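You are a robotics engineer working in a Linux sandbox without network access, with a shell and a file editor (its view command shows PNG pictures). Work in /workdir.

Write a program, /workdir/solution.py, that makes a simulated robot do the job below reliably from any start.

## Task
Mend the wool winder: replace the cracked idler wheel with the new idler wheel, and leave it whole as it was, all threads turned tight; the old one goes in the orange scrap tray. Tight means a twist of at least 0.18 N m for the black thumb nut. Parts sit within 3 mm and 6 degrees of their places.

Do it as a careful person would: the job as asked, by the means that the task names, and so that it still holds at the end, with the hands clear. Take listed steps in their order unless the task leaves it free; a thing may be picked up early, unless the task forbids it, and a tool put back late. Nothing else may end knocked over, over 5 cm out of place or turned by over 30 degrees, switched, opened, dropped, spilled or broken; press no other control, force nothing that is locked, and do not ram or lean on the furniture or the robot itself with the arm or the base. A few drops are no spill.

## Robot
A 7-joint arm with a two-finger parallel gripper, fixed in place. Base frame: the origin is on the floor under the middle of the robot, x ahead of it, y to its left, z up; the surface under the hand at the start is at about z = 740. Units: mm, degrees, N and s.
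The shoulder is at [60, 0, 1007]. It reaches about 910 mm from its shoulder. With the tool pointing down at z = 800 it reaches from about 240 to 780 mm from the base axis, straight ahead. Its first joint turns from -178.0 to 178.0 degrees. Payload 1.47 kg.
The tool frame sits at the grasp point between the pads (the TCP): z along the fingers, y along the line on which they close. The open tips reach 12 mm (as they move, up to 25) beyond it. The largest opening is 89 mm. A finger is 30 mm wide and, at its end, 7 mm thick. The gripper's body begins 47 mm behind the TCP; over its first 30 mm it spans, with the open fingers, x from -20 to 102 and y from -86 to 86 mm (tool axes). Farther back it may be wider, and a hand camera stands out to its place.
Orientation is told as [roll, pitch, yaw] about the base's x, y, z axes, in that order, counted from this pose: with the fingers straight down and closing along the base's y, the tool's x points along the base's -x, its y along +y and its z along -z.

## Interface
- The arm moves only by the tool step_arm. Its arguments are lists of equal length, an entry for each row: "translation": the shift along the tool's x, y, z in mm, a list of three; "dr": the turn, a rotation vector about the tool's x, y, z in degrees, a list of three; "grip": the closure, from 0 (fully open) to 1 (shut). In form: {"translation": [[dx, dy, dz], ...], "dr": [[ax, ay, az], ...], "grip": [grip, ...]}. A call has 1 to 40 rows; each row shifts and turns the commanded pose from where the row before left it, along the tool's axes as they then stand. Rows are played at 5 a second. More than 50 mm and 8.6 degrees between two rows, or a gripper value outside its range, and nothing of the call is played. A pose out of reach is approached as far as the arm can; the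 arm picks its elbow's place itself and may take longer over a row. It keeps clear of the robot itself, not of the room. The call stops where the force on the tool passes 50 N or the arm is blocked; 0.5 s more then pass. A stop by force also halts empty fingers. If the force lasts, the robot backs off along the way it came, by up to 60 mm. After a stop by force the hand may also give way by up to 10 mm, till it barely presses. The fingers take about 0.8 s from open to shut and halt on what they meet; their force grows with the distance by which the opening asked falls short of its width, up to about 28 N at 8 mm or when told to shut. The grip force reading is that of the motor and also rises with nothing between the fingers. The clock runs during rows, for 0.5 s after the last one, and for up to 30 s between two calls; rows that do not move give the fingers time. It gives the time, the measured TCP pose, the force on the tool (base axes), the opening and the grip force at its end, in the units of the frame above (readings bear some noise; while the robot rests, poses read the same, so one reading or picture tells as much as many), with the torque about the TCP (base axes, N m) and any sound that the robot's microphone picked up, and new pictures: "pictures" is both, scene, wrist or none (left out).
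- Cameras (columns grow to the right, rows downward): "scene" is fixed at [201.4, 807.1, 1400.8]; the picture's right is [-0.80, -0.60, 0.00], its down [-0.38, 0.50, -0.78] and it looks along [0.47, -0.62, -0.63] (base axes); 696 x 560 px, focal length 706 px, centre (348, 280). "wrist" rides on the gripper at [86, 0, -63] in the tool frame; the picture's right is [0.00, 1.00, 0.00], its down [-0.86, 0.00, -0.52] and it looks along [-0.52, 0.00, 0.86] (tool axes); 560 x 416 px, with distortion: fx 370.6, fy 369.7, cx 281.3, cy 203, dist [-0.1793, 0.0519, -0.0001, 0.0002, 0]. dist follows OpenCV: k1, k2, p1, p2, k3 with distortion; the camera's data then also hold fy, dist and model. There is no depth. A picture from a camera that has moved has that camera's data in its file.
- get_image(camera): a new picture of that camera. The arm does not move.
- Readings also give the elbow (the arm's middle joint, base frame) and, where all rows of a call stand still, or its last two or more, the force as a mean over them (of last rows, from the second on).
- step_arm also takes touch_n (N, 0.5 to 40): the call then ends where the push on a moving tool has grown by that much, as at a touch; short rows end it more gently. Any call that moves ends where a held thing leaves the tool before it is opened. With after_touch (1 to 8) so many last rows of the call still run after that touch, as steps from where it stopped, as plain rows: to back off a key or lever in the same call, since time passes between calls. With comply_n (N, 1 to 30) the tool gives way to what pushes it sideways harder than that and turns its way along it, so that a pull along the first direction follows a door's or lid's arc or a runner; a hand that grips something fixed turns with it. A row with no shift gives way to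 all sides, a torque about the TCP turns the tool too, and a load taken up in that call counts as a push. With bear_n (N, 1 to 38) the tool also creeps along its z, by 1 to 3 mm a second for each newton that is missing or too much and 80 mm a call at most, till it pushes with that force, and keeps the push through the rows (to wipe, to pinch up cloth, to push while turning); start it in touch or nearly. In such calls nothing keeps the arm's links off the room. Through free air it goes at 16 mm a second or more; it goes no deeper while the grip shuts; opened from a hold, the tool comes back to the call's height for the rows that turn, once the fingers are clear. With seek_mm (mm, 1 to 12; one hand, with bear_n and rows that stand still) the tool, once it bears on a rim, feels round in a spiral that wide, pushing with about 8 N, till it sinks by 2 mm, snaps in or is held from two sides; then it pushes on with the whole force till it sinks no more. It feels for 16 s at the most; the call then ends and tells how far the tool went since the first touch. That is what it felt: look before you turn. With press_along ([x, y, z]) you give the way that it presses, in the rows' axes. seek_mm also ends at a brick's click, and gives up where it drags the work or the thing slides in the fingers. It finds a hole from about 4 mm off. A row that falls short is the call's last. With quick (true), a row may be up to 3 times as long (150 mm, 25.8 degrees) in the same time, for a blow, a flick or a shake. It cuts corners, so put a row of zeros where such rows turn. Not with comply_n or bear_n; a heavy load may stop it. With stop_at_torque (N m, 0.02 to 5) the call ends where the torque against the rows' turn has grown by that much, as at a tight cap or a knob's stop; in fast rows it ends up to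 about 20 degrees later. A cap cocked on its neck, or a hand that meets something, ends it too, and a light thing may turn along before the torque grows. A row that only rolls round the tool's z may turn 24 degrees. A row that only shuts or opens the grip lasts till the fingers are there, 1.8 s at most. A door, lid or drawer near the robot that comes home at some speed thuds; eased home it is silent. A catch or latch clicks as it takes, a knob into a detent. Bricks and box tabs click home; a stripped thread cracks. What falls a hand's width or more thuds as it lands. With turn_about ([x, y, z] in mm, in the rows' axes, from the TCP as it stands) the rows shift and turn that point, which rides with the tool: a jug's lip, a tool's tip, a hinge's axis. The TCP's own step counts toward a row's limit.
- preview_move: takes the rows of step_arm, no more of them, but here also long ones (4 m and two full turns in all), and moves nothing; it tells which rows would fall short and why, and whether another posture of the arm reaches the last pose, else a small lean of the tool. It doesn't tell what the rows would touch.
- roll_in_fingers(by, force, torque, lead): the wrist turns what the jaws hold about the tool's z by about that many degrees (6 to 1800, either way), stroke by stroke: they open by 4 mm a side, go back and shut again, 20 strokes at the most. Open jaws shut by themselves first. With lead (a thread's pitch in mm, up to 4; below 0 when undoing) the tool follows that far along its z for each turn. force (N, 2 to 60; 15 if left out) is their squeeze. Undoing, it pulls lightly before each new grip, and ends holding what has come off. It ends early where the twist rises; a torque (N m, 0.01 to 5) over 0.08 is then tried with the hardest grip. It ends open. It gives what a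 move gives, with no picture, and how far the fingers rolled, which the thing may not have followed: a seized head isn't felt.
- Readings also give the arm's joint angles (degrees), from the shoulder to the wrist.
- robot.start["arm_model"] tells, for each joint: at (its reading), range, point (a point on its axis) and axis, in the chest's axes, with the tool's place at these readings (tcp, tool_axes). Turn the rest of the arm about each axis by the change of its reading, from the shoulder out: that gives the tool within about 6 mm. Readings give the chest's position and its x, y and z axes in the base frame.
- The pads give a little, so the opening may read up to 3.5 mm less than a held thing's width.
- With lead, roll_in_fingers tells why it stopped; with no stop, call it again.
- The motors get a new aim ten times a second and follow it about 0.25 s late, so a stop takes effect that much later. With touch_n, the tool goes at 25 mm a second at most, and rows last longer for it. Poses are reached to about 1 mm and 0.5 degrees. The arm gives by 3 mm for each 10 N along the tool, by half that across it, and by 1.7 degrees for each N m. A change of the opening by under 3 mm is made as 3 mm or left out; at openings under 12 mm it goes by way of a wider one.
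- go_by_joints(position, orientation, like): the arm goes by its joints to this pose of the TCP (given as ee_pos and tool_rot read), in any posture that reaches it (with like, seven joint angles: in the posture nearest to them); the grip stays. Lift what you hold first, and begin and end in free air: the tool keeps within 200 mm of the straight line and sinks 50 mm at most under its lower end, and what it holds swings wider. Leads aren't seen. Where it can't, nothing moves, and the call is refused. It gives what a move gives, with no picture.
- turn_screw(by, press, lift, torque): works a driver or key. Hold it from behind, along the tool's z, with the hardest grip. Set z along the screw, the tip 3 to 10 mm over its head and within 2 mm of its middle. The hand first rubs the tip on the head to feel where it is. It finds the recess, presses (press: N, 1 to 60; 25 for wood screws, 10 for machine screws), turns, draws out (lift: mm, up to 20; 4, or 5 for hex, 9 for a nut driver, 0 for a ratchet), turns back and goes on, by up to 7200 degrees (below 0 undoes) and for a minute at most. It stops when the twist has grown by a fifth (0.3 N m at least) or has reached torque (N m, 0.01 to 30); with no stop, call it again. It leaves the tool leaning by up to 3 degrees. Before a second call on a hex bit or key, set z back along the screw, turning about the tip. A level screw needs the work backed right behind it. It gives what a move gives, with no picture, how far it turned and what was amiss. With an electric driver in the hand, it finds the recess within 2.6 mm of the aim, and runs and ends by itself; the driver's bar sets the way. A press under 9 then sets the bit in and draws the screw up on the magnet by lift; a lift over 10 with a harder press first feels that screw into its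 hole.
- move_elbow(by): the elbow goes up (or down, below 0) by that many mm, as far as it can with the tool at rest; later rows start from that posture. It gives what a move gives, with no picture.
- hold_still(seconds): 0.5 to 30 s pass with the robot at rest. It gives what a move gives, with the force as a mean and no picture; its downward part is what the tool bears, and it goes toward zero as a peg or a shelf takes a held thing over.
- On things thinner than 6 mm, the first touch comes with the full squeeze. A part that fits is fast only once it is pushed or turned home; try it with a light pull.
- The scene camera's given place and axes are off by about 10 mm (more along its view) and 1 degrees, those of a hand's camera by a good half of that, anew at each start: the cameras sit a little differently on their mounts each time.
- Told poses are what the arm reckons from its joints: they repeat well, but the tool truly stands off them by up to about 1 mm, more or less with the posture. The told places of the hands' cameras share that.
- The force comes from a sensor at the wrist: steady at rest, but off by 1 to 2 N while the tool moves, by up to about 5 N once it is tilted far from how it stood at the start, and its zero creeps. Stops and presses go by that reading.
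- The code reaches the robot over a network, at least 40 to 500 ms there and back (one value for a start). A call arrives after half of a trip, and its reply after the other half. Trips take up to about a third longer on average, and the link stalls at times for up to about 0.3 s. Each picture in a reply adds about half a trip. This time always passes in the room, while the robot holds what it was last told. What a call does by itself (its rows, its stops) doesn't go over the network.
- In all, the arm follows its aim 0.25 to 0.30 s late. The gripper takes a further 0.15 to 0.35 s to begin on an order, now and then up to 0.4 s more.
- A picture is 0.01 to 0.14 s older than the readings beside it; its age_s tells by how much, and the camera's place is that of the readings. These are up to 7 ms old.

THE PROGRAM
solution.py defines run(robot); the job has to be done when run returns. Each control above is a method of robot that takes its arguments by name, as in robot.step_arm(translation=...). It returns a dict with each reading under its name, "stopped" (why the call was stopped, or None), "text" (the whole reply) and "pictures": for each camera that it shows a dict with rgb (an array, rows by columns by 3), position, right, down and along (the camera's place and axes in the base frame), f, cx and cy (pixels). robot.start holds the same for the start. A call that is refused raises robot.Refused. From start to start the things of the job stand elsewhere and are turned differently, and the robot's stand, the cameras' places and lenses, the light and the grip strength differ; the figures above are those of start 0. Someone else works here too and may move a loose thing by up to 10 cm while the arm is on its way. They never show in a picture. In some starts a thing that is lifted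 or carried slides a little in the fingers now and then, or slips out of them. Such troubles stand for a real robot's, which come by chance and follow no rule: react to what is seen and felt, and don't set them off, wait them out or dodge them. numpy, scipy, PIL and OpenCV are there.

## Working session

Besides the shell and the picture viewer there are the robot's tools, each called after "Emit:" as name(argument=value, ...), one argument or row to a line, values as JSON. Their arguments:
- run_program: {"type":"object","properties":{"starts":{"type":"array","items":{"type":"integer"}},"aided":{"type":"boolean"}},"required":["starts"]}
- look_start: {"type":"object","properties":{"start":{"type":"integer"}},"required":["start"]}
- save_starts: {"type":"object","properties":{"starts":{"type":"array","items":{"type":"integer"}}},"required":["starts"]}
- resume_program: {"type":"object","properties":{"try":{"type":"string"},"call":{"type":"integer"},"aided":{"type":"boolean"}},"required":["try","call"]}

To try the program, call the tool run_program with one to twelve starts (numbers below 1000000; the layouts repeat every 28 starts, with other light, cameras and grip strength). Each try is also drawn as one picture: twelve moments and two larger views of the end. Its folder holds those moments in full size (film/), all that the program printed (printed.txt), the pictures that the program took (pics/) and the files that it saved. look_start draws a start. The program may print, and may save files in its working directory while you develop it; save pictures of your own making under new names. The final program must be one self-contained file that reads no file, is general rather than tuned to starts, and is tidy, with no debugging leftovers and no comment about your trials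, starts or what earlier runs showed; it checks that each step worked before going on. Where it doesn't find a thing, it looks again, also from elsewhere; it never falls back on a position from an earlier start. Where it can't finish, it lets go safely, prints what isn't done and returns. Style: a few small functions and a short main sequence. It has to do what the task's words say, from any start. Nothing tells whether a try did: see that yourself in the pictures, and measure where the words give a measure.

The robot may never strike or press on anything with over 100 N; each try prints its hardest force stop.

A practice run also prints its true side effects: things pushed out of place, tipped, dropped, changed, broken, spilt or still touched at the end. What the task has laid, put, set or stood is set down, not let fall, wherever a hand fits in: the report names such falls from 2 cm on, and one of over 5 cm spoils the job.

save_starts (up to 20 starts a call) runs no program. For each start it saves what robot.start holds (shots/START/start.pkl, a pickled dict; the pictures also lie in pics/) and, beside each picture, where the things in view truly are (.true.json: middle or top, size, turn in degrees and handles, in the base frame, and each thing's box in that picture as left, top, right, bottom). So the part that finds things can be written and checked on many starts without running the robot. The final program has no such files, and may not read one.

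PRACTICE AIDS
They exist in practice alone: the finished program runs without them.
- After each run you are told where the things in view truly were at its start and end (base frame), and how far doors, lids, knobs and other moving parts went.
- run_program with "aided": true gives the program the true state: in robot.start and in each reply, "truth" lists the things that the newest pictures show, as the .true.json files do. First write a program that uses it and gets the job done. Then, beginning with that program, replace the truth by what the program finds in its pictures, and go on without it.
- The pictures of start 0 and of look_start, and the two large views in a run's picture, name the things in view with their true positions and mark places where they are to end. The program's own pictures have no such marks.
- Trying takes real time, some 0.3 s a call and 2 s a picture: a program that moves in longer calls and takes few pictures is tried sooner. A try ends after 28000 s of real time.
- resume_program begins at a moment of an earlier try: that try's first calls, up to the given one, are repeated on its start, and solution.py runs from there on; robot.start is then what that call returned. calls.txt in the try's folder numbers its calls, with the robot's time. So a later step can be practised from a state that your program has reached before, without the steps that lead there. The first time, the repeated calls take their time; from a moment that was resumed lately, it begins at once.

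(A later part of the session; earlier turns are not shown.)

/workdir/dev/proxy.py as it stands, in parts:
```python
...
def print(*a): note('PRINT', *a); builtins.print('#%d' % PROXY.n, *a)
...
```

```bash
cd /workdir && sed -n 860,1310p solution.py
```

```text
    raise Mishap(f"the {thing.name} is nowhere to be seen")


def locate(bench, thing, viewpoint):
    """Looks at a thing from near by, and follows it up if it is not where it was."""
    for _ in range(4):
        known = bench.places[thing][:3, 3]
        bench.travel(viewpoint())
        if not spot(bench, [look(bench)], thing, known, 60 if thing is WINDER else 150):
            find(bench, thing)
        if thing not in bench.places:
            raise Mishap(f"the {thing.name} has toppled")
        if norm(bench.places[thing][:3, 3] - known) < 15:
            return
    raise Mishap(f"the {thing.name} does not stay in its place")


def locate_winder(bench):
    locate(bench, WINDER, lambda: bench.places[WINDER] @ pose((-45, 0, 100 + bench.overhang())) @ FINGERS_DOWN)


def survey(bench, _):
    """Finds the winder, the leaflet, the loose things and the free table."""
    hint = search([look(bench, "scene")], WINDER, grid(SHOULDER, 900, WINDER.step))[0][:3, 3]
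    bench.arm.unfold(hint)
    for _ in range(2):
        views, centre = look_round(bench, hint), hint
        winder = search(views, WINDER, grid(centre, 400, WINDER.step))[0]
        hint = winder[:3, 3]
        if norm(hint - centre) < 120:
            break
    if resembles(views, WINDER, winder) < 0.5:
        raise Mishap("it is nowhere to be seen")
    calibrate(bench, views, winder, 14)
    spot_leaflet(bench, views, hint)
    calibrate(bench, views + look_closely(bench), bench.places[WINDER], 4)
    for thing in (TRAY, DISH, NEW_WHEEL):
        spot(bench, views, thing, hint, 450)
    bench.first_views = views
    spots = np.array([point for point in grid(hint, 400, 15) if lean_needed(point + 90 * UP) < -1])
    bench.table = spots[share(views, spots[:, None] + marks((25, 0), (50, 0)), "green") > 0.7]
    for thing in (TRAY, NEW_WHEEL):
        if bench.lost(thing):
            find(bench, thing)


# ------------------------------------------------------------------ handling parts

PLAY = 18.0           # by how much the fingers open wider than a part
HOOK = 34.0           # from the dish's middle to where the fingertips go in behind its rim
PULL = 42.0           # how far they then pull
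NUT_RISE = 6.0        # height of the nut over its seat where its thread begins
TIGHT = 0.18          # N m, the least twist for the nut
FIRM = 0.27           # N m, the twist that is aimed at
LEAN = 35.0           # from which a part falls back on its foot
FLATTEST = 73.0       # lean of the tool at which the wrist still clears the table


def over(part, tool):
    """The tool pose from which the fingers go down round a part."""
    return tool @ pose((0, 0, part.tips - part.height - 10))


def free_grasp(bench, part):
    """The tool's pose for taking a part where it is, and the hold that it gives."""
    if bench.seated(part):
        return bench.seat(part) @ grasp(part), grasp(part)
    holds = [grasp(part, tilt) for tilt in TILTS]
    holds += [pose((aside, 0, 0)) @ grasp(part) for aside in (-11, 11)]
    return bench.freest(bench.places[part], holds, part.width + PLAY, ignore=(part,))[1:]


def gone(bench, part):
    """Whether a look shows that a part is no longer in its place."""
    view, place = look(bench), bench.places[part]
    hide_others(bench, [view], part)
    seen, fitting = fit([view], part, place, (5, 5, 0, 0, 0, 0), 4)
    in_sight = view.count(apply(place, part.marks[0][0][None]), "edge")[1] > 0.5
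    return in_sight and (fitting < 0.2 or norm((seen - place)[:3, 3]) > 5)


def way_out(bench, part, place):
    """The direction in which a part gets away from what is next to it."""
    ways = marks((1, 0))
    return ways[bench.gaps(place[:3, 3] + 14 * ways + 25 * UP, ignore=(part,)).argmax()]


def ease_out(bench, part):
    """Slides a part that the fingers cannot get round towards the open, with their tips on its top."""
    arm, place = bench.arm, bench.places[part]
    way = way_out(bench, part, place)
    tool = bench.freest(pose(5 * way) @ place, [raised(FINGERS_DOWN, part.height + tip_reach(0))], 0, (part,))[1]
    bench.travel(raised(tool, 25))
    arm.open_to(0)
    arm.slide(raised(tool, -8), step=1.5, touch_n=3)
    arm.slide(pose(14 * way) @ arm.aim, step=2, bear_n=5)


def catches_tray(bench, part, tool):
    """Whether the fingers would meet the tray's wall as they close on a part."""
    swept = np.concatenate([hand(part.width + play) for play in np.linspace(0, PLAY, 5)])
    return TRAY.blocks[0].distance(apply(inv(bench.places[TRAY]) @ tool, swept)).min() < 0


def close_on(bench, part, tool):
    """Grips a part, after a last look at it; tells whether that has worked."""
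    arm, loose = bench.arm, part in PARTS and not bench.seated(part)
    arm.open_to(part.width + PLAY)
    bench.travel(over(part, tool))
    if gone(bench, part):
        return False
    blocked = (loose and catches_tray(bench, part, tool)) or arm.slide(tool, step=4, touch_n=5)
    if blocked and norm((arm.tool - tool)[:3, 3]) > 1.5 + part.height / 15:
        if loose:
            ease_out(bench, part)
        return False
    arm.open_to(0)
    return abs(arm.opening + 0.5 - part.width) < 3


def pick(bench, part):
    """Takes a part from wherever it is and lifts it clear."""
    arm = bench.arm
    arm.open_to(min(arm.opening, part.width + PLAY))
    if bench.lost(part):
        find(bench, part)
    if TOPPLED.get(part) in bench.places:
        stand_up(bench, TOPPLED[part])
    if not bench.seated(part):
        locate(bench, part, lambda: free_grasp(bench, part)[0] @ pose((0, 0, -65)))
    on_post = bench.seated(part)
    if on_post:
        locate_winder(bench)
    tool, hold = free_grasp(bench, part)
    gripped = close_on(bench, part, tool)
    del bench.places[part]
    if not gripped:
        raise Mishap("it was not between the fingers")
    if on_post and part is NUT:
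        unscrew(arm)
    bench.held, bench.hold = part, hold
    lift = TABLE + part.post + part.sag + 5 + hold[2, 3] - arm.aim[2, 3] if on_post else 15
    bench.check(arm.slide(raised(arm.aim, lift), step=5))


def let_go(bench):
    arm, part = bench.arm, bench.held
    place = arm.tool @ inv(bench.hold)
    bench.places[part], bench.held = pose(place[:3, 3]), None
    arm.open_to(part.width + PLAY - 4)
    bench.check(arm.slide(over(part, arm.aim)))


def set_down(bench, tool):
    """Lowers the held part until it stands, about at this tool pose, and lets go."""
    arm, part = bench.arm, bench.held
    bench.travel(raised(tool, 15 + part.sag))
    touched = arm.slide(raised(tool, -8), step=1.5, touch_n=2.5)
    bench.check(None)
    sag = arm.tool[2, 3] - tool[2, 3]
    if not touched or sag > part.height - part.tips + 3:
        raise Mishap("it does not come to stand where it should")
    bench.hold = raised(bench.hold, sag)
    let_go(bench)


def park(bench):
    """Sets the held part down on the table, near the winder and with room for taking it again."""
    part, spots = bench.held, bench.table
    room = bench.gaps(spots + 4 * UP) - part.radius
    way = norm(spots - bench.places[WINDER][:3, 3], axis=1) + norm(spots - bench.arm.tool[:3, 3], axis=1)
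    efforts = np.where(room > 10, way / 10 + 2 * np.maximum(35 - room, 0), np.inf)
    best, least = None, np.inf
    for index in np.argsort(efforts)[:150]:
        if efforts[index] >= least:
            break
        with suppress(Mishap):
            options = [bench.freest(pose(spots[index]), [hold], part.width + PLAY)
                       for hold in (bench.hold, grasp(part))]
            cost = efforts[index] + sum(option[0] for option in options)
            if cost < least:
                best, least = options[0][1], cost
    if best is None:
        raise Mishap("there is no free spot for it")
    try:
        set_down(bench, best)
    except Mishap:
        bench.table = spots[norm((spots - best[:3, 3])[:, :2], axis=1) > 40]
        raise


def righting(lying, hold):
    """The turn from fingers down that sets a toppled part upright in this hold."""
    return swing((inv(lying.lie) @ hold)[:3, 2], -UP)


def toppled_grasp(bench, lying):
    """The tool's pose for taking a toppled part, and the hold; one that can right it is preferred."""
    holds = [pose(lying.axis * UP, (*lean, 0)) @ raised(grasp(lying), -lying.axis)
             for lean in sorted(product((0, -15, 15, -28, 28), repeat=2), key=norm)]
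    holds = [hold for hold in holds if apply(hold, hand(lying.width + PLAY))[:, 2].min() > 1]
    holds.sort(key=lambda hold: norm(righting(lying, hold)) > LEAN + FLATTEST)
    return bench.freest(bench.places[lying], holds, lying.width + PLAY, (lying,), lying.yaws.stop)[1:]


def stand_up(bench, lying):
    """Takes a toppled part and parks it so nearly upright that it settles on its foot."""
    try:
        locate(bench, lying, lambda: toppled_grasp(bench, lying)[0] @ pose((0, 0, -lying.height - 40)))
        tool, hold = toppled_grasp(bench, lying)
        gripped = close_on(bench, lying, tool)
    finally:
        del bench.places[lying]
    if not gripped:
        raise Mishap("it has toppled and was not between the fingers")
    turn = righting(lying, hold)
    if norm(turn) > LEAN + FLATTEST:
        bench.held, bench.hold = lying, hold
        raise Mishap("it has toppled and must first be laid nearer")
    on_its_rim = pose(lying.part.radius * np.sin(np.radians(LEAN)) * UP, LEAN * unit(turn))
    bench.held, bench.hold = lying.part, on_its_rim @ inv(lying.lie) @ hold
    recover(bench)


def insert(bench, rise=0):
    """Lowers the held part on its post, to this height over its seat or as far as it readily goes."""
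    arm, part = bench.arm, bench.held
    locate_winder(bench)
    goal, depth = raised(bench.seat(part) @ bench.hold, rise), part.post - part.seat[2] - rise
    bench.travel(raised(goal, depth + part.sag + 10))
    for _ in range(3):
        touched = arm.slide(raised(arm.aim, goal[2, 3] - 8 - arm.aim[2, 3]), step=1.5, touch_n=4)
        bench.check(None)
        if touched and arm.tool[2, 3] - goal[2, 3] > 2:
            arm.follow([arm.aim] * 3, bear_n=7, seek_mm=3)
        if touched and arm.tool[2, 3] - goal[2, 3] < depth - 3:
            return
    raise Mishap("it does not go on its post")


def press(bench, part, forces=()):
    """Presses on a part on its post with the fingertips; gives by how much its top then stands too high."""
    arm, opening = bench.arm, max(16, 0.45 * part.width)
    bench.places[part] = bench.seat(part)
    locate_winder(bench)
    arm.open_to(opening)
    tool = raised(bench.seat(part), part.height + tip_reach(opening)) @ FINGERS_DOWN
    bench.travel(raised(tool, 18))
    arm.slide(raised(tool, -8), step=1.5, touch_n=5)
    for force in forces:
        if 1.2 < arm.tool[2, 3] - tool[2, 3] < 16:
            arm.follow([arm.aim] * 10, bear_n=force)
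    proud = arm.tool[2, 3] - tool[2, 3]
    arm.slide(raised(arm.aim, 35))
    return proud


def unscrew(arm):
    for _ in range(6):
        stop = arm.note(arm.robot.roll_in_fingers(by=-720, lead=-1, force=40))
        if stop and "come off" in stop:
            return arm.open_to(0)
    raise Mishap("it does not come off its thread")


def twist_held(arm):
    """Turns the nut on by small steps, and gives the most twist that it takes."""
    arm.slide(arm.aim @ pose(turn=(0, 0, -30)))
    slack, twist = arm.reading["ft_torque"][2], 0
    arm.open_to(0)
    for _ in range(40):
        if twist < FIRM:
            arm.slide(arm.aim @ pose(turn=(0, 0, 1.2)))
            twist = max(twist, arm.reading["ft_torque"][2] - slack)
    arm.open_to(NUT.width + 14)
    return twist


def tighten(bench):
    """Runs the nut down its thread until it is felt to be tight."""
    arm, start = bench.arm, raised(bench.seat(NUT) @ bench.hold, NUT_RISE)
    bench.places[NUT], bench.held = bench.seat(NUT), None
    arm.open_to(NUT.width + 10)
    bench.check(arm.slide(raised(arm.aim, start[2, 3] - arm.aim[2, 3]), step=2))
    for _ in range(7):
        stop = arm.note(arm.robot.roll_in_fingers(by=720, lead=1, force=25, torque=FIRM))
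        if stop and twist_held(arm) > TIGHT + 0.04:
            return bench.check(arm.slide(over(NUT, arm.aim)))
    raise Mishap("it does not come tight")


# ------------------------------------------------------------------ the job

def gauge(bench, part):
    """Feels on a part that is still in its place how far the told heights are off."""
    proud = press(bench, part)
    if abs(proud) > 6:
        raise Mishap("its top is not where it should be")
    bench.arm.droop += proud
    bench.arm.note(bench.arm.reading)


def draw_near(bench, part):
    """Pulls the dish a little nearer by its rim, if the leaflet would keep the arm from the part in it."""
    def reaching(short, tilt=33):
        middle = bench.places[DISH][:3, 3]
        return pose(middle, bearing(SHOULDER - middle) * UP) @ pose((short, 0, 0)) @ grasp(part, tilt)

    arm = bench.arm
    if {DISH, part} - set(bench.places) or norm((bench.places[part] - bench.places[DISH])[:2, 3]) > 30:
        return
    enough = min(bench.headroom([reaching(HOOK), reaching(HOOK + PULL)]).min(), 6)
    if bench.headroom([reaching(0, tilt) for tilt in TILTS]).max() > enough:
        return
    arm.open_to(part.width - 6)
    locate(bench, DISH, lambda: raised(reaching(50), 70))
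    hook = reaching(HOOK)
    bench.travel(raised(hook, 25))
    arm.slide(raised(hook, -4), step=1.5, touch_n=3)
    arm.slide(pose((reaching(HOOK + PULL) - hook)[:3, 3]) @ arm.aim, step=3, touch_n=10)
    viewpoint = raised(arm.aim, 70)
    for thing in (DISH, part):
        locate(bench, thing, lambda: viewpoint)
    if norm((reaching(HOOK) - hook)[:3, 3]) < 6:
        raise Mishap("its dish has not come along")


def take_off(bench, part):
    if bench.seated(part) or part not in bench.places:
        pick(bench, part)
        park(bench)


def lay_flat(bench, part):
    """Looks for a fallen part at the tray, and tips it off the wall if it leans on that."""
    arm, tray = bench.arm, bench.places[TRAY][:3, 3]
    for _ in range(3):
        views = look_round(bench, tray)
        spot(bench, views, TRAY, tray, 150)
        place = search(views, part, grid(tray, 100, part.step) + 14 * UP)[0]
        if spot(bench, views, part, tray, 150) > 0.6 or resembles(views, part, place) < 0.7:
            return
        way = way_out(bench, part, place)
        tool = bench.freest(pose(-42 * way) @ place, [raised(FINGERS_DOWN, 19 + tip_reach(0))], 0)[1]
        arm.open_to(0)
        bench.travel(tool)
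        arm.slide(pose(70 * way) @ tool, step=3, touch_n=5)


def lies_in_tray(bench, part):
    if part not in bench.places:
        return False
    return TRAY.blocks[0].beside(apply(inv(bench.places[TRAY]), bench.places[part][:3, 3])) < -part.radius


def scrap(bench, part):
    """Lays a part in the tray. One that has slipped into it and lies against its wall is left there."""
    def in_tray():
        return bench.freest(raised(bench.places[TRAY], 4), [bench.hold], part.width + PLAY)[1]

    if not bench.held:
        lay_flat(bench, part)
        if lies_in_tray(bench, part) and catches_tray(bench, part, free_grasp(bench, part)[0]):
            print(f"{part.name}: it has fallen into the tray and is left as it lies")
            return
        pick(bench, part)
    locate(bench, TRAY, lambda: raised(in_tray(), 70))
    set_down(bench, in_tray())
    viewpoint = raised(bench.arm.aim, 70)
    locate(bench, TRAY, lambda: viewpoint)
    spot(bench, [look(bench)], part, bench.places[TRAY][:3, 3], 150)
    if not lies_in_tray(bench, part):
        raise Mishap("it does not lie in the tray")


def put_on(bench, part):
    """Fits a part to the winder. One that could only be taken askew is first laid down and taken anew."""
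    for _ in range(3):
        pick(bench, part)
        if np.allclose(bench.hold, grasp(part)):
            break
        park(bench)
    else:
        raise Mishap("it can only be taken askew")
    if part is NUT:
        insert(bench, NUT_RISE)
        tighten(bench)
    else:
        insert(bench)
        let_go(bench)
    proud = press(bench, part, forces=(15, 35))
    if abs(proud) > 2.5:
        del bench.places[part]
        raise Mishap(f"its top stands {proud:.1f} mm off its height")


def recover(bench):
    """Frees the hand after a mishap; what it still holds is parked."""
    arm = bench.arm
    if not bench.held:
        arm.open_to(arm.opening + 14)
    bench.check(arm.slide(raised(arm.aim, np.clip(940 - arm.aim[2, 3], 0, 55)), step=5))
    if bench.held:
        park(bench)


def withdraw(bench):
    """Sets down what is still held, and lifts the hand clear."""
    arm = bench.arm
    with suppress(Mishap, arm.robot.Refused):
        recover(bench)
    with suppress(Mishap, arm.robot.Refused):
        if bench.held:
            arm.slide(raised(arm.aim, TABLE - arm.aim[2, 3]), step=2, touch_n=3)
            let_go(bench)
        arm.cruise(arm.place(), arm.place()[5])


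def attempt(bench, step, thing):
    """Tries a step several times; tells whether it has worked."""
    for tries in range(8):
        try:
            if tries:
                recover(bench)
            if tries > 1 and step is not survey:
                find(bench, WINDER)
            step(bench, thing)
            return True
        except (Mishap, bench.arm.robot.Refused) as mishap:
            print(f"{thing.name}: {mishap}")
    return False


STEPS = [(survey, WINDER), (gauge, CONE), (draw_near, NEW_WHEEL),
         (take_off, CONE), (take_off, NUT), (take_off, GUARD), (pick, OLD_WHEEL), (scrap, OLD_WHEEL),
         (put_on, NEW_WHEEL), (put_on, GUARD), (put_on, NUT), (put_on, CONE)]


def run(robot):
    bench, undone = Bench(Arm(robot)), list(STEPS)
    for step, thing in STEPS:
        if attempt(bench, step, thing):
            undone.remove((step, thing))
        elif step is not scrap:    # the winder can be built up without that one
            break
    withdraw(bench)
    for step, thing in undone:
        print(f"Not done: {step.__name__.replace('_', ' ')} the {thing.name}")
```

```bash
cd /workdir && python - <<'E'
import ast,re,collections
s=open('solution.py').read()
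t=ast.parse(s)
names=set()
for n in ast.walk(t):
    if isinstance(n,(ast.FunctionDef,ast.ClassDef)): names.add(n.name)
    if isinstance(n,ast.Name) and isinstance(n.ctx,ast.Store): names.add(n.id)
    if isinstance(n,ast.Attribute) and isinstance(n.ctx,ast.Store): names.add(n.attr)
    if isinstance(n,ast.arg): names.add(n.arg)
    if isinstance(n,ast.alias): names.add(n.asname or n.name)
c=collections.Counter(re.findall(r'\w+',s))
print([n for n in names if c[n]<2])
print(sorted([(n.end_lineno-n.lineno+1,n.name) for n in ast.walk(t) if isinstance(n,ast.FunctionDef)])[-10:])
E
grep -n "truth\|open(\|print(\|imwrite\|pickle" solution.py; cp -r src tmp/src_v5; md5sum solution.py
```

```text
['run']
[(19, 'put_on'), (21, 'colour_masks'), (21, 'search'), (21, 'travel'), (22, 'edges'), (23, 'draw_near'), (23, 'park'), (23, 'pick'), (23, 'survey'), (33, 'fit')]
1223:            print(f"{part.name}: it has fallen into the tray and is left as it lies")
1289:            print(f"{thing.name}: {mishap}")
1307:        print(f"Not done: {step.__name__.replace('_', ' ')} the {thing.name}")
a226758f2864d7e8e212a8c63bc6f1fa  solution.py
```

Emit:
run_program(
  starts=[403,406,407,410,411,412,414,415,392,397,402,417],
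)

```text
start 403: the program ran to its end; ended at 864 s after 277 calls; force stops 0; side effects: none; picture: runs/048_start403/film.png
truly, at the start (base frame, mm): wool winder base middle [538.0, 158.0, 791.0], turned 104.0 degrees; crank wheel middle [556.0, 85.0, 784.0], turned 104.0 degrees; cone spindle middle [526.0, 205.0, 795.0], turned 104.0 degrees; new idler wheel middle [622.0, -98.0, 751.0], turned 118.0 degrees; wheel guard middle [538.0, 158.0, 782.0], turned 104.0 degrees; blue winding cone middle [526.0, 205.0, 850.0], turned 104.0 degrees; black thumb nut middle [538.0, 158.0, 793.0], turned 104.0 degrees; cracked idler wheel middle [538.0, 158.0, 770.0], turned 104.0 degrees; orange scrap tray inside top [568.0, 448.0, 744.0], turned 113.0 degrees; winder leaflet middle [337.0, 298.0, 873.0], turned 91.0 degrees
truly, at the end (base frame, mm): wool winder base middle [537.0, 158.0, 791.0], turned 104.0 degrees; crank wheel middle [555.0, 85.0, 784.0], turned 104.0 degrees; cone spindle middle [526.0, 205.0, 795.0], turned 104.0 degrees; new idler wheel middle [537.0, 157.0, 770.0], turned 56.0 degrees; wheel guard middle [538.0, 158.0, 782.0], turned -123.0 degrees; blue winding cone middle [526.0, 205.0, 850.0], turned 104.0 degrees; black thumb nut middle [537.0, 158.0, 793.0], turned 83.0 degrees; cracked idler wheel middle [567.0, 448.0, 751.0], turned -157.0 degrees; orange scrap tray inside top [568.0, 448.0, 744.0], turned 113.0 degrees; winder leaflet middle [337.0, 298.0, 873.0], turned 91.0 degrees; orange scrap tray middle [568.0, 448.0, 755.0], turned 113.0 degrees
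wheel guard: it was not between the fingers

start 406: the program ran to its end; ended at 866 s after 276 calls; force stops 0; side effects: none; picture: runs/048_start406/film.png
truly, at the start (base frame, mm): wool winder base middle [608.0, 290.0, 791.0], turned 142.0 degrees; crank wheel middle [667.0, 245.0, 784.0], turned 142.0 degrees; cone spindle middle [570.0, 320.0, 795.0], turned 142.0 degrees; new idler wheel middle [817.0, 158.0, 751.0], turned 105.0 degrees; wheel guard middle [608.0, 290.0, 782.0], turned 142.0 degrees; blue winding cone middle [570.0, 320.0, 850.0], turned 142.0 degrees; black thumb nut middle [608.0, 290.0, 793.0], turned 142.0 degrees; cracked idler wheel middle [608.0, 290.0, 770.0], turned 142.0 degrees; orange scrap tray inside top [417.0, 562.0, 744.0], turned 133.0 degrees
truly, at the end (base frame, mm): wool winder base middle [608.0, 290.0, 791.0], turned 142.0 degrees; crank wheel middle [667.0, 245.0, 784.0], turned 142.0 degrees; cone spindle middle [570.0, 320.0, 795.0], turned 142.0 degrees; new idler wheel middle [609.0, 291.0, 770.0], turned 51.0 degrees; wheel guard middle [608.0, 290.0, 782.0], turned 142.0 degrees; blue winding cone middle [570.0, 320.0, 850.0], turned 127.0 degrees; black thumb nut middle [608.0, 290.0, 793.0], turned -45.0 degrees; cracked idler wheel middle [417.0, 561.0, 751.0], turned -137.0 degrees; orange scrap tray inside top [418.0, 562.0, 744.0], turned 133.0 degrees; winder leaflet middle [471.0, 152.0, 873.0], turned 136.0 degrees; orange scrap tray middle [418.0, 562.0, 755.0], turned 133.0 degrees; white spares dish middle [817.0, 157.0, 744.0], turned 105.0 degrees

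start 407: the program ran to its end; ended at 933 s after 273 calls; force stops 0; side effects: none; picture: runs/048_start407/film.png
truly, at the start (base frame, mm): wool winder base middle [507.0, 395.0, 791.0], turned 155.0 degrees; crank wheel middle [575.0, 364.0, 784.0], turned 155.0 degrees; cone spindle middle [463.0, 416.0, 795.0], turned 155.0 degrees; new idler wheel middle [777.0, 208.0, 751.0], turned 115.0 degrees; wheel guard middle [507.0, 395.0, 782.0], turned 155.0 degrees; blue winding cone middle [463.0, 416.0, 850.0], turned 155.0 degrees; black thumb nut middle [507.0, 395.0, 793.0], turned 155.0 degrees; cracked idler wheel middle [507.0, 395.0, 770.0], turned 155.0 degrees; orange scrap tray inside top [348.0, 572.0, 744.0], turned 120.0 degrees; winder leaflet middle [378.0, 217.0, 873.0], turned 136.0 degrees
truly, at the end (base frame, mm): wool winder base middle [507.0, 395.0, 791.0], turned 155.0 degrees; crank wheel middle [575.0, 364.0, 784.0], turned 155.0 degrees; cone spindle middle [463.0, 416.0, 795.0], turned 154.0 degrees; new idler wheel middle [507.0, 395.0, 770.0], turned 105.0 degrees; wheel guard middle [507.0, 396.0, 782.0], turned 155.0 degrees; blue winding cone middle [463.0, 416.0, 850.0], turned 154.0 degrees; black thumb nut middle [507.0, 395.0, 793.0], turned 10.0 degrees; cracked idler wheel middle [348.0, 572.0, 751.0], turned -149.0 degrees; orange scrap tray inside top [348.0, 572.0, 744.0], turned 120.0 degrees; winder leaflet middle [378.0, 217.0, 873.0], turned 136.0 degrees; orange scrap tray middle [348.0, 572.0, 755.0], turned 120.0 degrees

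start 410: the program ran to its end; ended at 881 s after 289 calls; force stops 0; side effects: none; picture: runs/048_start410/film.png
truly, at the start (base frame, mm): wool winder base middle [440.0, -492.0, 791.0], turned 59.0 degrees; crank wheel middle [401.0, -555.0, 784.0], turned 59.0 degrees; cone spindle middle [465.0, -451.0, 795.0], turned 59.0 degrees; new idler wheel middle [257.0, -659.0, 751.0], turned 40.0 degrees; wheel guard middle [440.0, -492.0, 782.0], turned 59.0 degrees; blue winding cone middle [465.0, -451.0, 850.0], turned 59.0 degrees; black thumb nut middle [440.0, -492.0, 793.0], turned 59.0 degrees; cracked idler wheel middle [440.0, -492.0, 770.0], turned 59.0 degrees; orange scrap tray inside top [659.0, -263.0, 744.0], turned 69.0 degrees; winder leaflet middle [284.0, -307.0, 873.0], turned 45.0 degrees
truly, at the end (base frame, mm): wool winder base middle [440.0, -492.0, 791.0], turned 59.0 degrees; crank wheel middle [401.0, -555.0, 784.0], turned 59.0 degrees; cone spindle middle [465.0, -450.0, 795.0], turned 58.0 degrees; new idler wheel middle [440.0, -491.0, 770.0], turned 99.0 degrees; wheel guard middle [440.0, -491.0, 782.0], turned 108.0 degrees; blue winding cone middle [465.0, -450.0, 850.0], turned 58.0 degrees; black thumb nut middle [440.0, -492.0, 793.0], turned 46.0 degrees; cracked idler wheel middle [659.0, -263.0, 751.0], turned 160.0 degrees; orange scrap tray inside top [659.0, -263.0, 744.0], turned 69.0 degrees; winder leaflet middle [284.0, -306.0, 873.0], turned 45.0 degrees; orange scrap tray middle [659.0, -263.0, 755.0], turned 69.0 degrees; white spares dish middle [257.0, -658.0, 744.0], turned 40.0 degrees
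wheel guard: it has slipped out of the fingers

start 411: the program ran to its end; ended at 965 s after 304 calls; force stops 0; side effects: none; picture: runs/048_start411/film.png
truly, at the start (base frame, mm): wool winder base middle [573.0, 328.0, 791.0], turned 120.0 degrees; crank wheel middle [610.0, 264.0, 784.0], turned 120.0 degrees; cone spindle middle [549.0, 370.0, 795.0], turned 120.0 degrees; new idler wheel middle [856.0, 240.0, 751.0], turned 117.0 degrees; wheel guard middle [573.0, 328.0, 782.0], turned 120.0 degrees; blue winding cone middle [549.0, 370.0, 850.0], turned 120.0 degrees; black thumb nut middle [573.0, 328.0, 793.0], turned 120.0 degrees; cracked idler wheel middle [573.0, 328.0, 770.0], turned 120.0 degrees; orange scrap tray inside top [415.0, 514.0, 744.0], turned 134.0 degrees; orange scrap tray middle [415.0, 514.0, 755.0], turned 134.0 degrees; winder leaflet middle [427.0, 173.0, 873.0], turned 136.0 degrees
truly, at the end (base frame, mm): wool winder base middle [573.0, 328.0, 791.0], turned 120.0 degrees; crank wheel middle [610.0, 264.0, 784.0], turned 120.0 degrees; cone spindle middle [548.0, 370.0, 795.0], turned 120.0 degrees; new idler wheel middle [573.0, 327.0, 770.0], turned 34.0 degrees; wheel guard middle [572.0, 328.0, 782.0], turned 118.0 degrees; blue winding cone middle [547.0, 370.0, 850.0], turned 103.0 degrees; black thumb nut middle [573.0, 328.0, 793.0], turned -67.0 degrees; cracked idler wheel middle [413.0, 513.0, 751.0], turned -136.0 degrees; orange scrap tray inside top [415.0, 514.0, 744.0], turned 134.0 degrees; winder leaflet middle [427.0, 173.0, 873.0], turned 136.0 degrees; orange scrap tray middle [415.0, 514.0, 755.0], turned 134.0 degrees

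start 412: the program ran to its end; ended at 840 s after 271 calls; force stops 0; side effects: none; picture: runs/048_start412/film.png
truly, at the start (base frame, mm): wool winder base middle [589.0, 145.0, 791.0], turned 84.0 degrees; crank wheel middle [580.0, 71.0, 784.0], turned 84.0 degrees; cone spindle middle [594.0, 194.0, 795.0], turned 84.0 degrees; new idler wheel middle [678.0, -126.0, 751.0], turned 88.0 degrees; wheel guard middle [589.0, 145.0, 782.0], turned 84.0 degrees; blue winding cone middle [594.0, 194.0, 850.0], turned 84.0 degrees; black thumb nut middle [589.0, 145.0, 793.0], turned 84.0 degrees; cracked idler wheel middle [589.0, 145.0, 770.0], turned 84.0 degrees; orange scrap tray inside top [617.0, 394.0, 744.0], turned 94.0 degrees; winder leaflet middle [406.0, 117.0, 873.0], turned 90.0 degrees
truly, at the end (base frame, mm): wool winder base middle [588.0, 145.0, 791.0], turned 84.0 degrees; crank wheel middle [580.0, 71.0, 784.0], turned 84.0 degrees; cone spindle middle [594.0, 193.0, 795.0], turned 76.0 degrees; new idler wheel middle [589.0, 145.0, 770.0], turned -50.0 degrees; wheel guard middle [589.0, 145.0, 782.0], turned 83.0 degrees; blue winding cone middle [594.0, 193.0, 850.0], turned 82.0 degrees; black thumb nut middle [588.0, 145.0, 793.0], turned 107.0 degrees; cracked idler wheel middle [619.0, 394.0, 751.0], turned -176.0 degrees; orange scrap tray inside top [617.0, 394.0, 744.0], turned 94.0 degrees; winder leaflet middle [406.0, 117.0, 873.0], turned 90.0 degrees; orange scrap tray middle [617.0, 394.0, 755.0], turned 94.0 degrees

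start 414: the program ran to its end; ended at 824 s after 255 calls; force stops 0; side effects: none; picture: runs/048_start414/film.png
truly, at the start (base frame, mm): wool winder base middle [600.0, 122.0, 791.0], turned 92.0 degrees; crank wheel middle [603.0, 47.0, 784.0], turned 92.0 degrees; cone spindle middle [598.0, 170.0, 795.0], turned 92.0 degrees; new idler wheel middle [639.0, -191.0, 751.0], turned 62.0 degrees; wheel guard middle [600.0, 122.0, 782.0], turned 92.0 degrees; blue winding cone middle [598.0, 170.0, 850.0], turned 92.0 degrees; black thumb nut middle [600.0, 122.0, 793.0], turned 92.0 degrees; cracked idler wheel middle [600.0, 122.0, 770.0], turned 92.0 degrees; orange scrap tray inside top [597.0, 399.0, 744.0], turned 104.0 degrees; winder leaflet middle [416.0, 70.0, 873.0], turned 90.0 degrees; white spares dish middle [639.0, -191.0, 744.0], turned 62.0 degrees
truly, at the end (base frame, mm): wool winder base middle [600.0, 122.0, 791.0], turned 92.0 degrees; crank wheel middle [603.0, 47.0, 784.0], turned 92.0 degrees; cone spindle middle [598.0, 170.0, 795.0], turned 92.0 degrees; new idler wheel middle [600.0, 122.0, 770.0], turned 49.0 degrees; wheel guard middle [600.0, 121.0, 782.0], turned 89.0 degrees; blue winding cone middle [599.0, 171.0, 850.0], turned 92.0 degrees; black thumb nut middle [600.0, 122.0, 793.0], turned 113.0 degrees; cracked idler wheel middle [596.0, 400.0, 751.0], turned -166.0 degrees; orange scrap tray inside top [597.0, 399.0, 744.0], turned 104.0 degrees; winder leaflet middle [416.0, 70.0, 873.0], turned 90.0 degrees; orange scrap tray middle [597.0, 399.0, 755.0], turned 104.0 degrees

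start 415: the program ran to its end; ended at 886 s after 293 calls; force stops 0; side effects: none; picture: runs/048_start415/film.png
truly, at the start (base frame, mm): wool winder base middle [625.0, 21.0, 791.0], turned 104.0 degrees; crank wheel middle [643.0, -51.0, 784.0], turned 104.0 degrees; cone spindle middle [614.0, 68.0, 795.0], turned 104.0 degrees; new idler wheel middle [749.0, -212.0, 751.0], turned 124.0 degrees; wheel guard middle [625.0, 21.0, 782.0], turned 104.0 degrees; blue winding cone middle [614.0, 68.0, 850.0], turned 104.0 degrees; black thumb nut middle [625.0, 21.0, 793.0], turned 104.0 degrees; cracked idler wheel middle [625.0, 21.0, 770.0], turned 104.0 degrees; orange scrap tray inside top [653.0, 282.0, 744.0], turned 83.0 degrees; winder leaflet middle [420.0, -10.0, 873.0], turned 90.0 degrees
truly, at the end (base frame, mm): wool winder base middle [625.0, 21.0, 791.0], turned 104.0 degrees; crank wheel middle [642.0, -52.0, 784.0], turned 104.0 degrees; cone spindle middle [614.0, 68.0, 795.0], turned 104.0 degrees; new idler wheel middle [625.0, 20.0, 770.0], turned 64.0 degrees; wheel guard middle [625.0, 21.0, 782.0], turned 103.0 degrees; blue winding cone middle [614.0, 67.0, 850.0], turned 104.0 degrees; black thumb nut middle [625.0, 21.0, 793.0], turned 101.0 degrees; cracked idler wheel middle [652.0, 281.0, 751.0], turned 172.0 degrees; orange scrap tray inside top [653.0, 282.0, 744.0], turned 83.0 degrees; winder leaflet middle [420.0, -10.0, 873.0], turned 90.0 degrees; orange scrap tray middle [653.0, 282.0, 755.0], turned 83.0 degrees; white spares dish middle [750.0, -212.0, 744.0], turned 124.0 degrees

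start 392: the program ran to its end; ended at 947 s after 273 calls; force stops 0; side effects: none; picture: runs/048_start392/film.png
truly, at the start (base frame, mm): wool winder base middle [675.0, 313.0, 791.0], turned -97.0 degrees; crank wheel middle [684.0, 387.0, 784.0], turned -97.0 degrees; cone spindle middle [670.0, 265.0, 795.0], turned -97.0 degrees; new idler wheel middle [632.0, 583.0, 751.0], turned -91.0 degrees; wheel guard middle [675.0, 313.0, 782.0], turned -97.0 degrees; blue winding cone middle [670.0, 265.0, 850.0], turned -97.0 degrees; black thumb nut middle [675.0, 313.0, 793.0], turned -97.0 degrees; cracked idler wheel middle [675.0, 313.0, 770.0], turned -97.0 degrees; orange scrap tray inside top [642.0, 62.0, 744.0], turned -99.0 degrees; orange scrap tray middle [642.0, 62.0, 755.0], turned -99.0 degrees
truly, at the end (base frame, mm): wool winder base middle [675.0, 313.0, 791.0], turned -97.0 degrees; crank wheel middle [684.0, 387.0, 784.0], turned -97.0 degrees; cone spindle middle [670.0, 265.0, 795.0], turned -99.0 degrees; new idler wheel middle [676.0, 313.0, 770.0], turned -53.0 degrees; wheel guard middle [676.0, 313.0, 782.0], turned -97.0 degrees; blue winding cone middle [670.0, 265.0, 850.0], turned -97.0 degrees; black thumb nut middle [675.0, 313.0, 793.0], turned -120.0 degrees; cracked idler wheel middle [642.0, 62.0, 751.0], turned 171.0 degrees; orange scrap tray inside top [642.0, 62.0, 744.0], turned -99.0 degrees; winder leaflet middle [868.0, 374.0, 873.0], turned -88.0 degrees; orange scrap tray middle [642.0, 62.0, 755.0], turned -99.0 degrees

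start 397: the program ran to its end; ended at 925 s after 294 calls; force stops 0; side effects: none; picture: runs/048_start397/film.png
truly, at the start (base frame, mm): wool winder base middle [679.0, 292.0, 791.0], turned -97.0 degrees; crank wheel middle [688.0, 366.0, 784.0], turned -97.0 degrees; cone spindle middle [674.0, 244.0, 795.0], turned -97.0 degrees; new idler wheel middle [617.0, 525.0, 751.0], turned -94.0 degrees; wheel guard middle [679.0, 292.0, 782.0], turned -97.0 degrees; blue winding cone middle [674.0, 244.0, 850.0], turned -97.0 degrees; black thumb nut middle [679.0, 292.0, 793.0], turned -97.0 degrees; cracked idler wheel middle [679.0, 292.0, 770.0], turned -97.0 degrees; orange scrap tray inside top [605.0, -2.0, 744.0], turned -105.0 degrees; orange scrap tray middle [605.0, -2.0, 755.0], turned -105.0 degrees
truly, at the end (base frame, mm): wool winder base middle [679.0, 292.0, 791.0], turned -97.0 degrees; crank wheel middle [687.0, 366.0, 784.0], turned -97.0 degrees; cone spindle middle [673.0, 244.0, 795.0], turned -97.0 degrees; new idler wheel middle [678.0, 292.0, 770.0], turned -56.0 degrees; wheel guard middle [680.0, 292.0, 782.0], turned -52.0 degrees; blue winding cone middle [673.0, 244.0, 850.0], turned -97.0 degrees; black thumb nut middle [679.0, 292.0, 793.0], turned -102.0 degrees; cracked idler wheel middle [604.0, -2.0, 751.0], turned 165.0 degrees; orange scrap tray inside top [605.0, -2.0, 744.0], turned -105.0 degrees; winder leaflet middle [886.0, 328.0, 873.0], turned -91.0 degrees; orange scrap tray middle [605.0, -2.0, 755.0], turned -105.0 degrees; white spares dish middle [617.0, 525.0, 744.0], turned -94.0 degrees

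start 402: the program ran to its end; ended at 877 s after 273 calls; force stops 0; side effects: none; picture: runs/048_start402/film.png
truly, at the start (base frame, mm): wool winder base middle [643.0, 359.0, 791.0], turned -68.0 degrees; crank wheel middle [615.0, 428.0, 784.0], turned -68.0 degrees; cone spindle middle [661.0, 314.0, 795.0], turned -68.0 degrees; new idler wheel middle [629.0, 581.0, 751.0], turned -98.0 degrees; wheel guard middle [643.0, 359.0, 782.0], turned -68.0 degrees; blue winding cone middle [661.0, 314.0, 850.0], turned -68.0 degrees; black thumb nut middle [643.0, 359.0, 793.0], turned -68.0 degrees; cracked idler wheel middle [643.0, 359.0, 770.0], turned -68.0 degrees; orange scrap tray inside top [614.0, 74.0, 744.0], turned -67.0 degrees
truly, at the end (base frame, mm): wool winder base middle [643.0, 358.0, 791.0], turned -68.0 degrees; crank wheel middle [615.0, 428.0, 784.0], turned -68.0 degrees; cone spindle middle [661.0, 314.0, 795.0], turned -71.0 degrees; new idler wheel middle [643.0, 358.0, 770.0], turned -16.0 degrees; wheel guard middle [644.0, 359.0, 782.0], turned -68.0 degrees; blue winding cone middle [661.0, 315.0, 850.0], turned -68.0 degrees; black thumb nut middle [643.0, 358.0, 793.0], turned -77.0 degrees; cracked idler wheel middle [613.0, 74.0, 751.0], turned -157.0 degrees; orange scrap tray inside top [614.0, 74.0, 744.0], turned -67.0 degrees; winder leaflet middle [866.0, 350.0, 873.0], turned -89.0 degrees; orange scrap tray middle [614.0, 74.0, 755.0], turned -67.0 degrees; white spares dish middle [629.0, 582.0, 744.0], turned -98.0 degrees

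start 417: the program ran to its end; ended at 865 s after 272 calls; force stops 0; side effects: none; picture: runs/048_start417/film.png
truly, at the start (base frame, mm): wool winder base middle [646.0, 263.0, 791.0], turned -106.0 degrees; crank wheel middle [666.0, 335.0, 784.0], turned -106.0 degrees; cone spindle middle [633.0, 216.0, 795.0], turned -106.0 degrees; new idler wheel middle [561.0, 517.0, 751.0], turned -96.0 degrees; wheel guard middle [646.0, 263.0, 782.0], turned -106.0 degrees; blue winding cone middle [633.0, 216.0, 850.0], turned -106.0 degrees; black thumb nut middle [646.0, 263.0, 793.0], turned -106.0 degrees; cracked idler wheel middle [646.0, 263.0, 770.0], turned -106.0 degrees; orange scrap tray inside top [624.0, -5.0, 744.0], turned -100.0 degrees; orange scrap tray middle [624.0, -5.0, 755.0], turned -100.0 degrees
truly, at the end (base frame, mm): wool winder base middle [646.0, 263.0, 791.0], turned -106.0 degrees; crank wheel middle [666.0, 335.0, 784.0], turned -106.0 degrees; cone spindle middle [633.0, 216.0, 795.0], turned -106.0 degrees; new idler wheel middle [646.0, 262.0, 770.0], turned -66.0 degrees; wheel guard middle [647.0, 263.0, 782.0], turned -105.0 degrees; blue winding cone middle [633.0, 215.0, 850.0], turned -106.0 degrees; black thumb nut middle [646.0, 263.0, 793.0], turned -115.0 degrees; cracked idler wheel middle [623.0, -5.0, 751.0], turned 170.0 degrees; orange scrap tray inside top [624.0, -5.0, 744.0], turned -100.0 degrees; winder leaflet middle [869.0, 190.0, 873.0], turned -89.0 degrees; orange scrap tray middle [624.0, -5.0, 755.0], turned -100.0 degrees; white spares dish middle [561.0, 517.0, 744.0], turned -96.0 degrees
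```

```bash
cd /workdir && ls runs/048_start403 && ls runs/048_start403/pics | head -5 && for s in 403 406 407 410 411 412 414 415 392 397 402 417; do echo "== $s: $(cat runs/048_start$s/printed.txt)"; done; grep -n "roll_in" runs/048_start403/calls.txt; sed -n 205,250p runs/048_start403/calls.txt | cut -c1-260
```

```text
calls.txt
film
film.png
pics
printed.txt
solution.py
000_scene.json
000_scene.png
000_wrist.json
000_wrist.png
001_scene.json
== 403: wheel guard: it was not between the fingers
== 406: 
== 407: 
== 410: wheel guard: it has slipped out of the fingers
== 411: 
== 412: 
== 414: 
== 415: 
== 392: 
== 397: 
== 402: 
== 417: 
60:60 171.2 s roll_in_fingers
61:61 238.4 s roll_in_fingers
62:62 303.1 s roll_in_fingers
223:223 659.6 s roll_in_fingers
224:224 712.5 s roll_in_fingers
225:225 765.6 s roll_in_fingers
226:226 779.4 s roll_in_fingers
205 581.8 s step_arm
206 582.8 s step_arm
207 583.9 s step_arm
208 586.4 s step_arm
209 586.5 s get_image
210 588.7 s step_arm
211 590.6 s step_arm
212 591.6 s step_arm
213 593.0 s step_arm
214 595.6 s step_arm
215 596.5 s step_arm
216 596.6 s get_image
217 597.8 s step_arm
218 599.5 s step_arm
219 603.9 s step_arm
220 605.1 s step_arm
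221 606.1 s step_arm
222 607.3 s step_arm
223 659.6 s roll_in_fingers
224 712.5 s roll_in_fingers
225 765.6 s roll_in_fingers
226 779.4 s roll_in_fingers
227 781.0 s step_arm
228 782.3 s step_arm
229 783.3 s step_arm
230 784.3 s step_arm
231 785.6 s step_arm
232 786.6 s step_arm
233 787.8 s step_arm
234 789.2 s step_arm
235 790.1 s step_arm
236 790.2 s get_image
237 791.7 s step_arm
238 792.8 s step_arm
239 793.9 s step_arm
240 795.6 s step_arm
241 799.4 s step_arm
242 800.6 s step_arm
243 803.4 s step_arm
244 805.6 s step_arm
245 805.7 s get_image
246 807.8 s step_arm
247 808.8 s step_arm
248 809.8 s step_arm
249 810.9 s step_arm
250 811.0 s get_image
```

View /workdir/runs/048_start403/film.png

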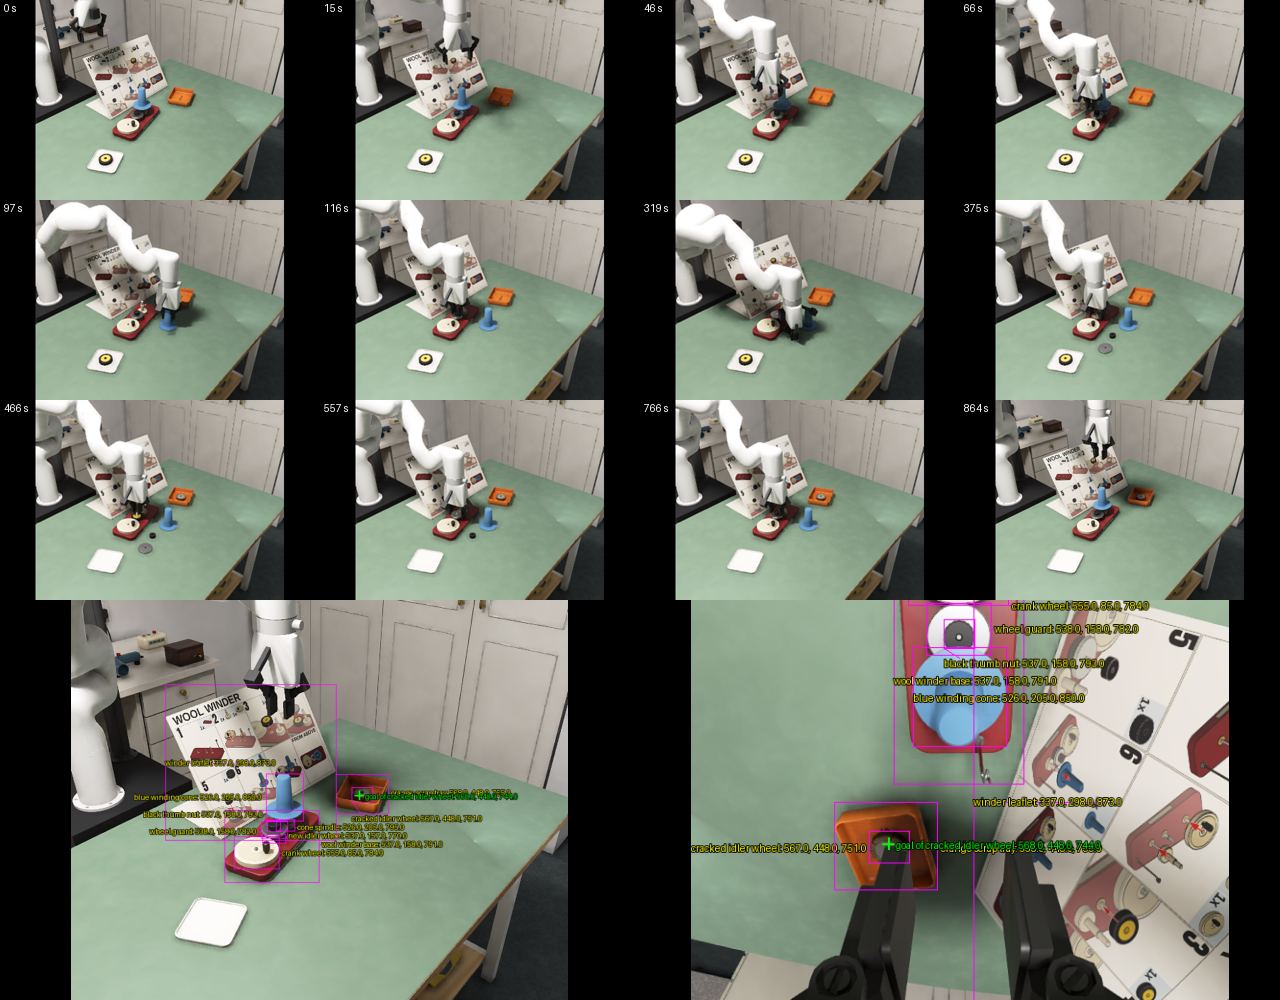

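View /workdir/runs/048_start410/film.png

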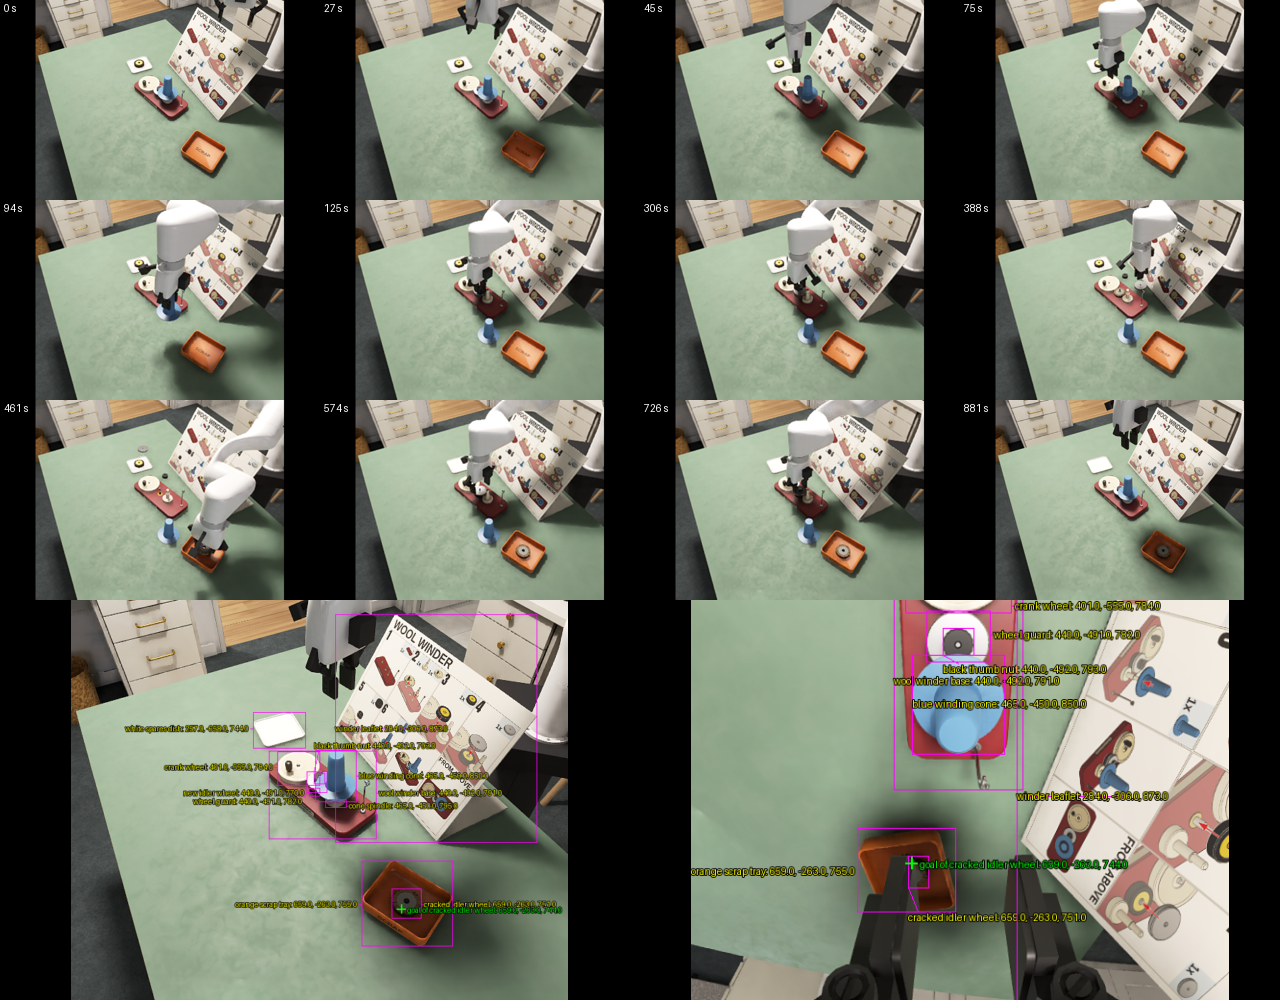

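```bash
cd /workdir && ls runs/048_start403/film; grep get_image runs/048_start403/calls.txt | awk '{printf "%s:%s ", NR, $2}'; echo; ls runs/048_start403/pics/*.png | wc -l; python - <<'E'
import cv2,glob,numpy as np
ts=[l.split()[1] for l in open('runs/048_start403/calls.txt') if 'get_image' in l]
ps=sorted(p for p in glob.glob('runs/048_start403/pics/*.png') if '/000_' not in p)
sel=[(p,t) for p,t in zip(ps,ts) if 485<float(t)<545 or 335<float(t)<360]
ims=[]
for p,t in sel[:12]:
    im=cv2.resize(cv2.imread(p),(400,297)); cv2.putText(im,t,(5,20),0,0.7,(0,0,255),2); ims.append(im)
while len(ims)%4: ims.append(np.zeros_like(ims[0]))
cv2.imwrite('tmp/g403.png',np.vstack([np.hstack(ims[i:i+4]) for i in range(0,len(ims),4)]))
ims=[]
for s in (403,406,407,410,411,412,414,415,392,397,402,417):
    f=sorted(glob.glob(f'runs/048_start{s}/film/*'))
    im=cv2.resize(cv2.imread(f[11]),(420,338)); cv2.putText(im,str(s),(5,20),0,0.7,(0,0,255),2); ims.append(im)
cv2.imwrite('tmp/ends048.png',np.vstack([np.hstack(ims[i:i+4]) for i in range(0,12,4)]))
E
md5sum solution.py runs/048_start403/solution.py
```

```text
00_0s.png
01_15s.png
02_46s.png
03_66s.png
04_97s.png
05_116s.png
06_319s.png
07_375s.png
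08_466s.png
09_557s.png
10_766s.png
11_864s.png
1:0.1 2:6.6 3:11.0 4:15.5 5:19.9 6:30.7 7:36.8 8:40.7 9:49.2 10:66.6 11:72.4 12:108.2 13:111.6 14:329.8 15:336.3 16:366.5 17:370.8 18:386.6 19:401.1 20:401.3 21:411.8 22:418.6 23:431.7 24:458.9 25:478.1 26:485.4 27:497.8 28:502.2 29:506.7 30:511.1 31:524.5 32:530.1 33:547.6 34:562.8 35:579.9 36:586.5 37:596.6 38:790.2 39:805.7 40:811.0 41:825.2 42:848.1 
44
a226758f2864d7e8e212a8c63bc6f1fa  solution.py
a226758f2864d7e8e212a8c63bc6f1fa  runs/048_start403/solution.py
```

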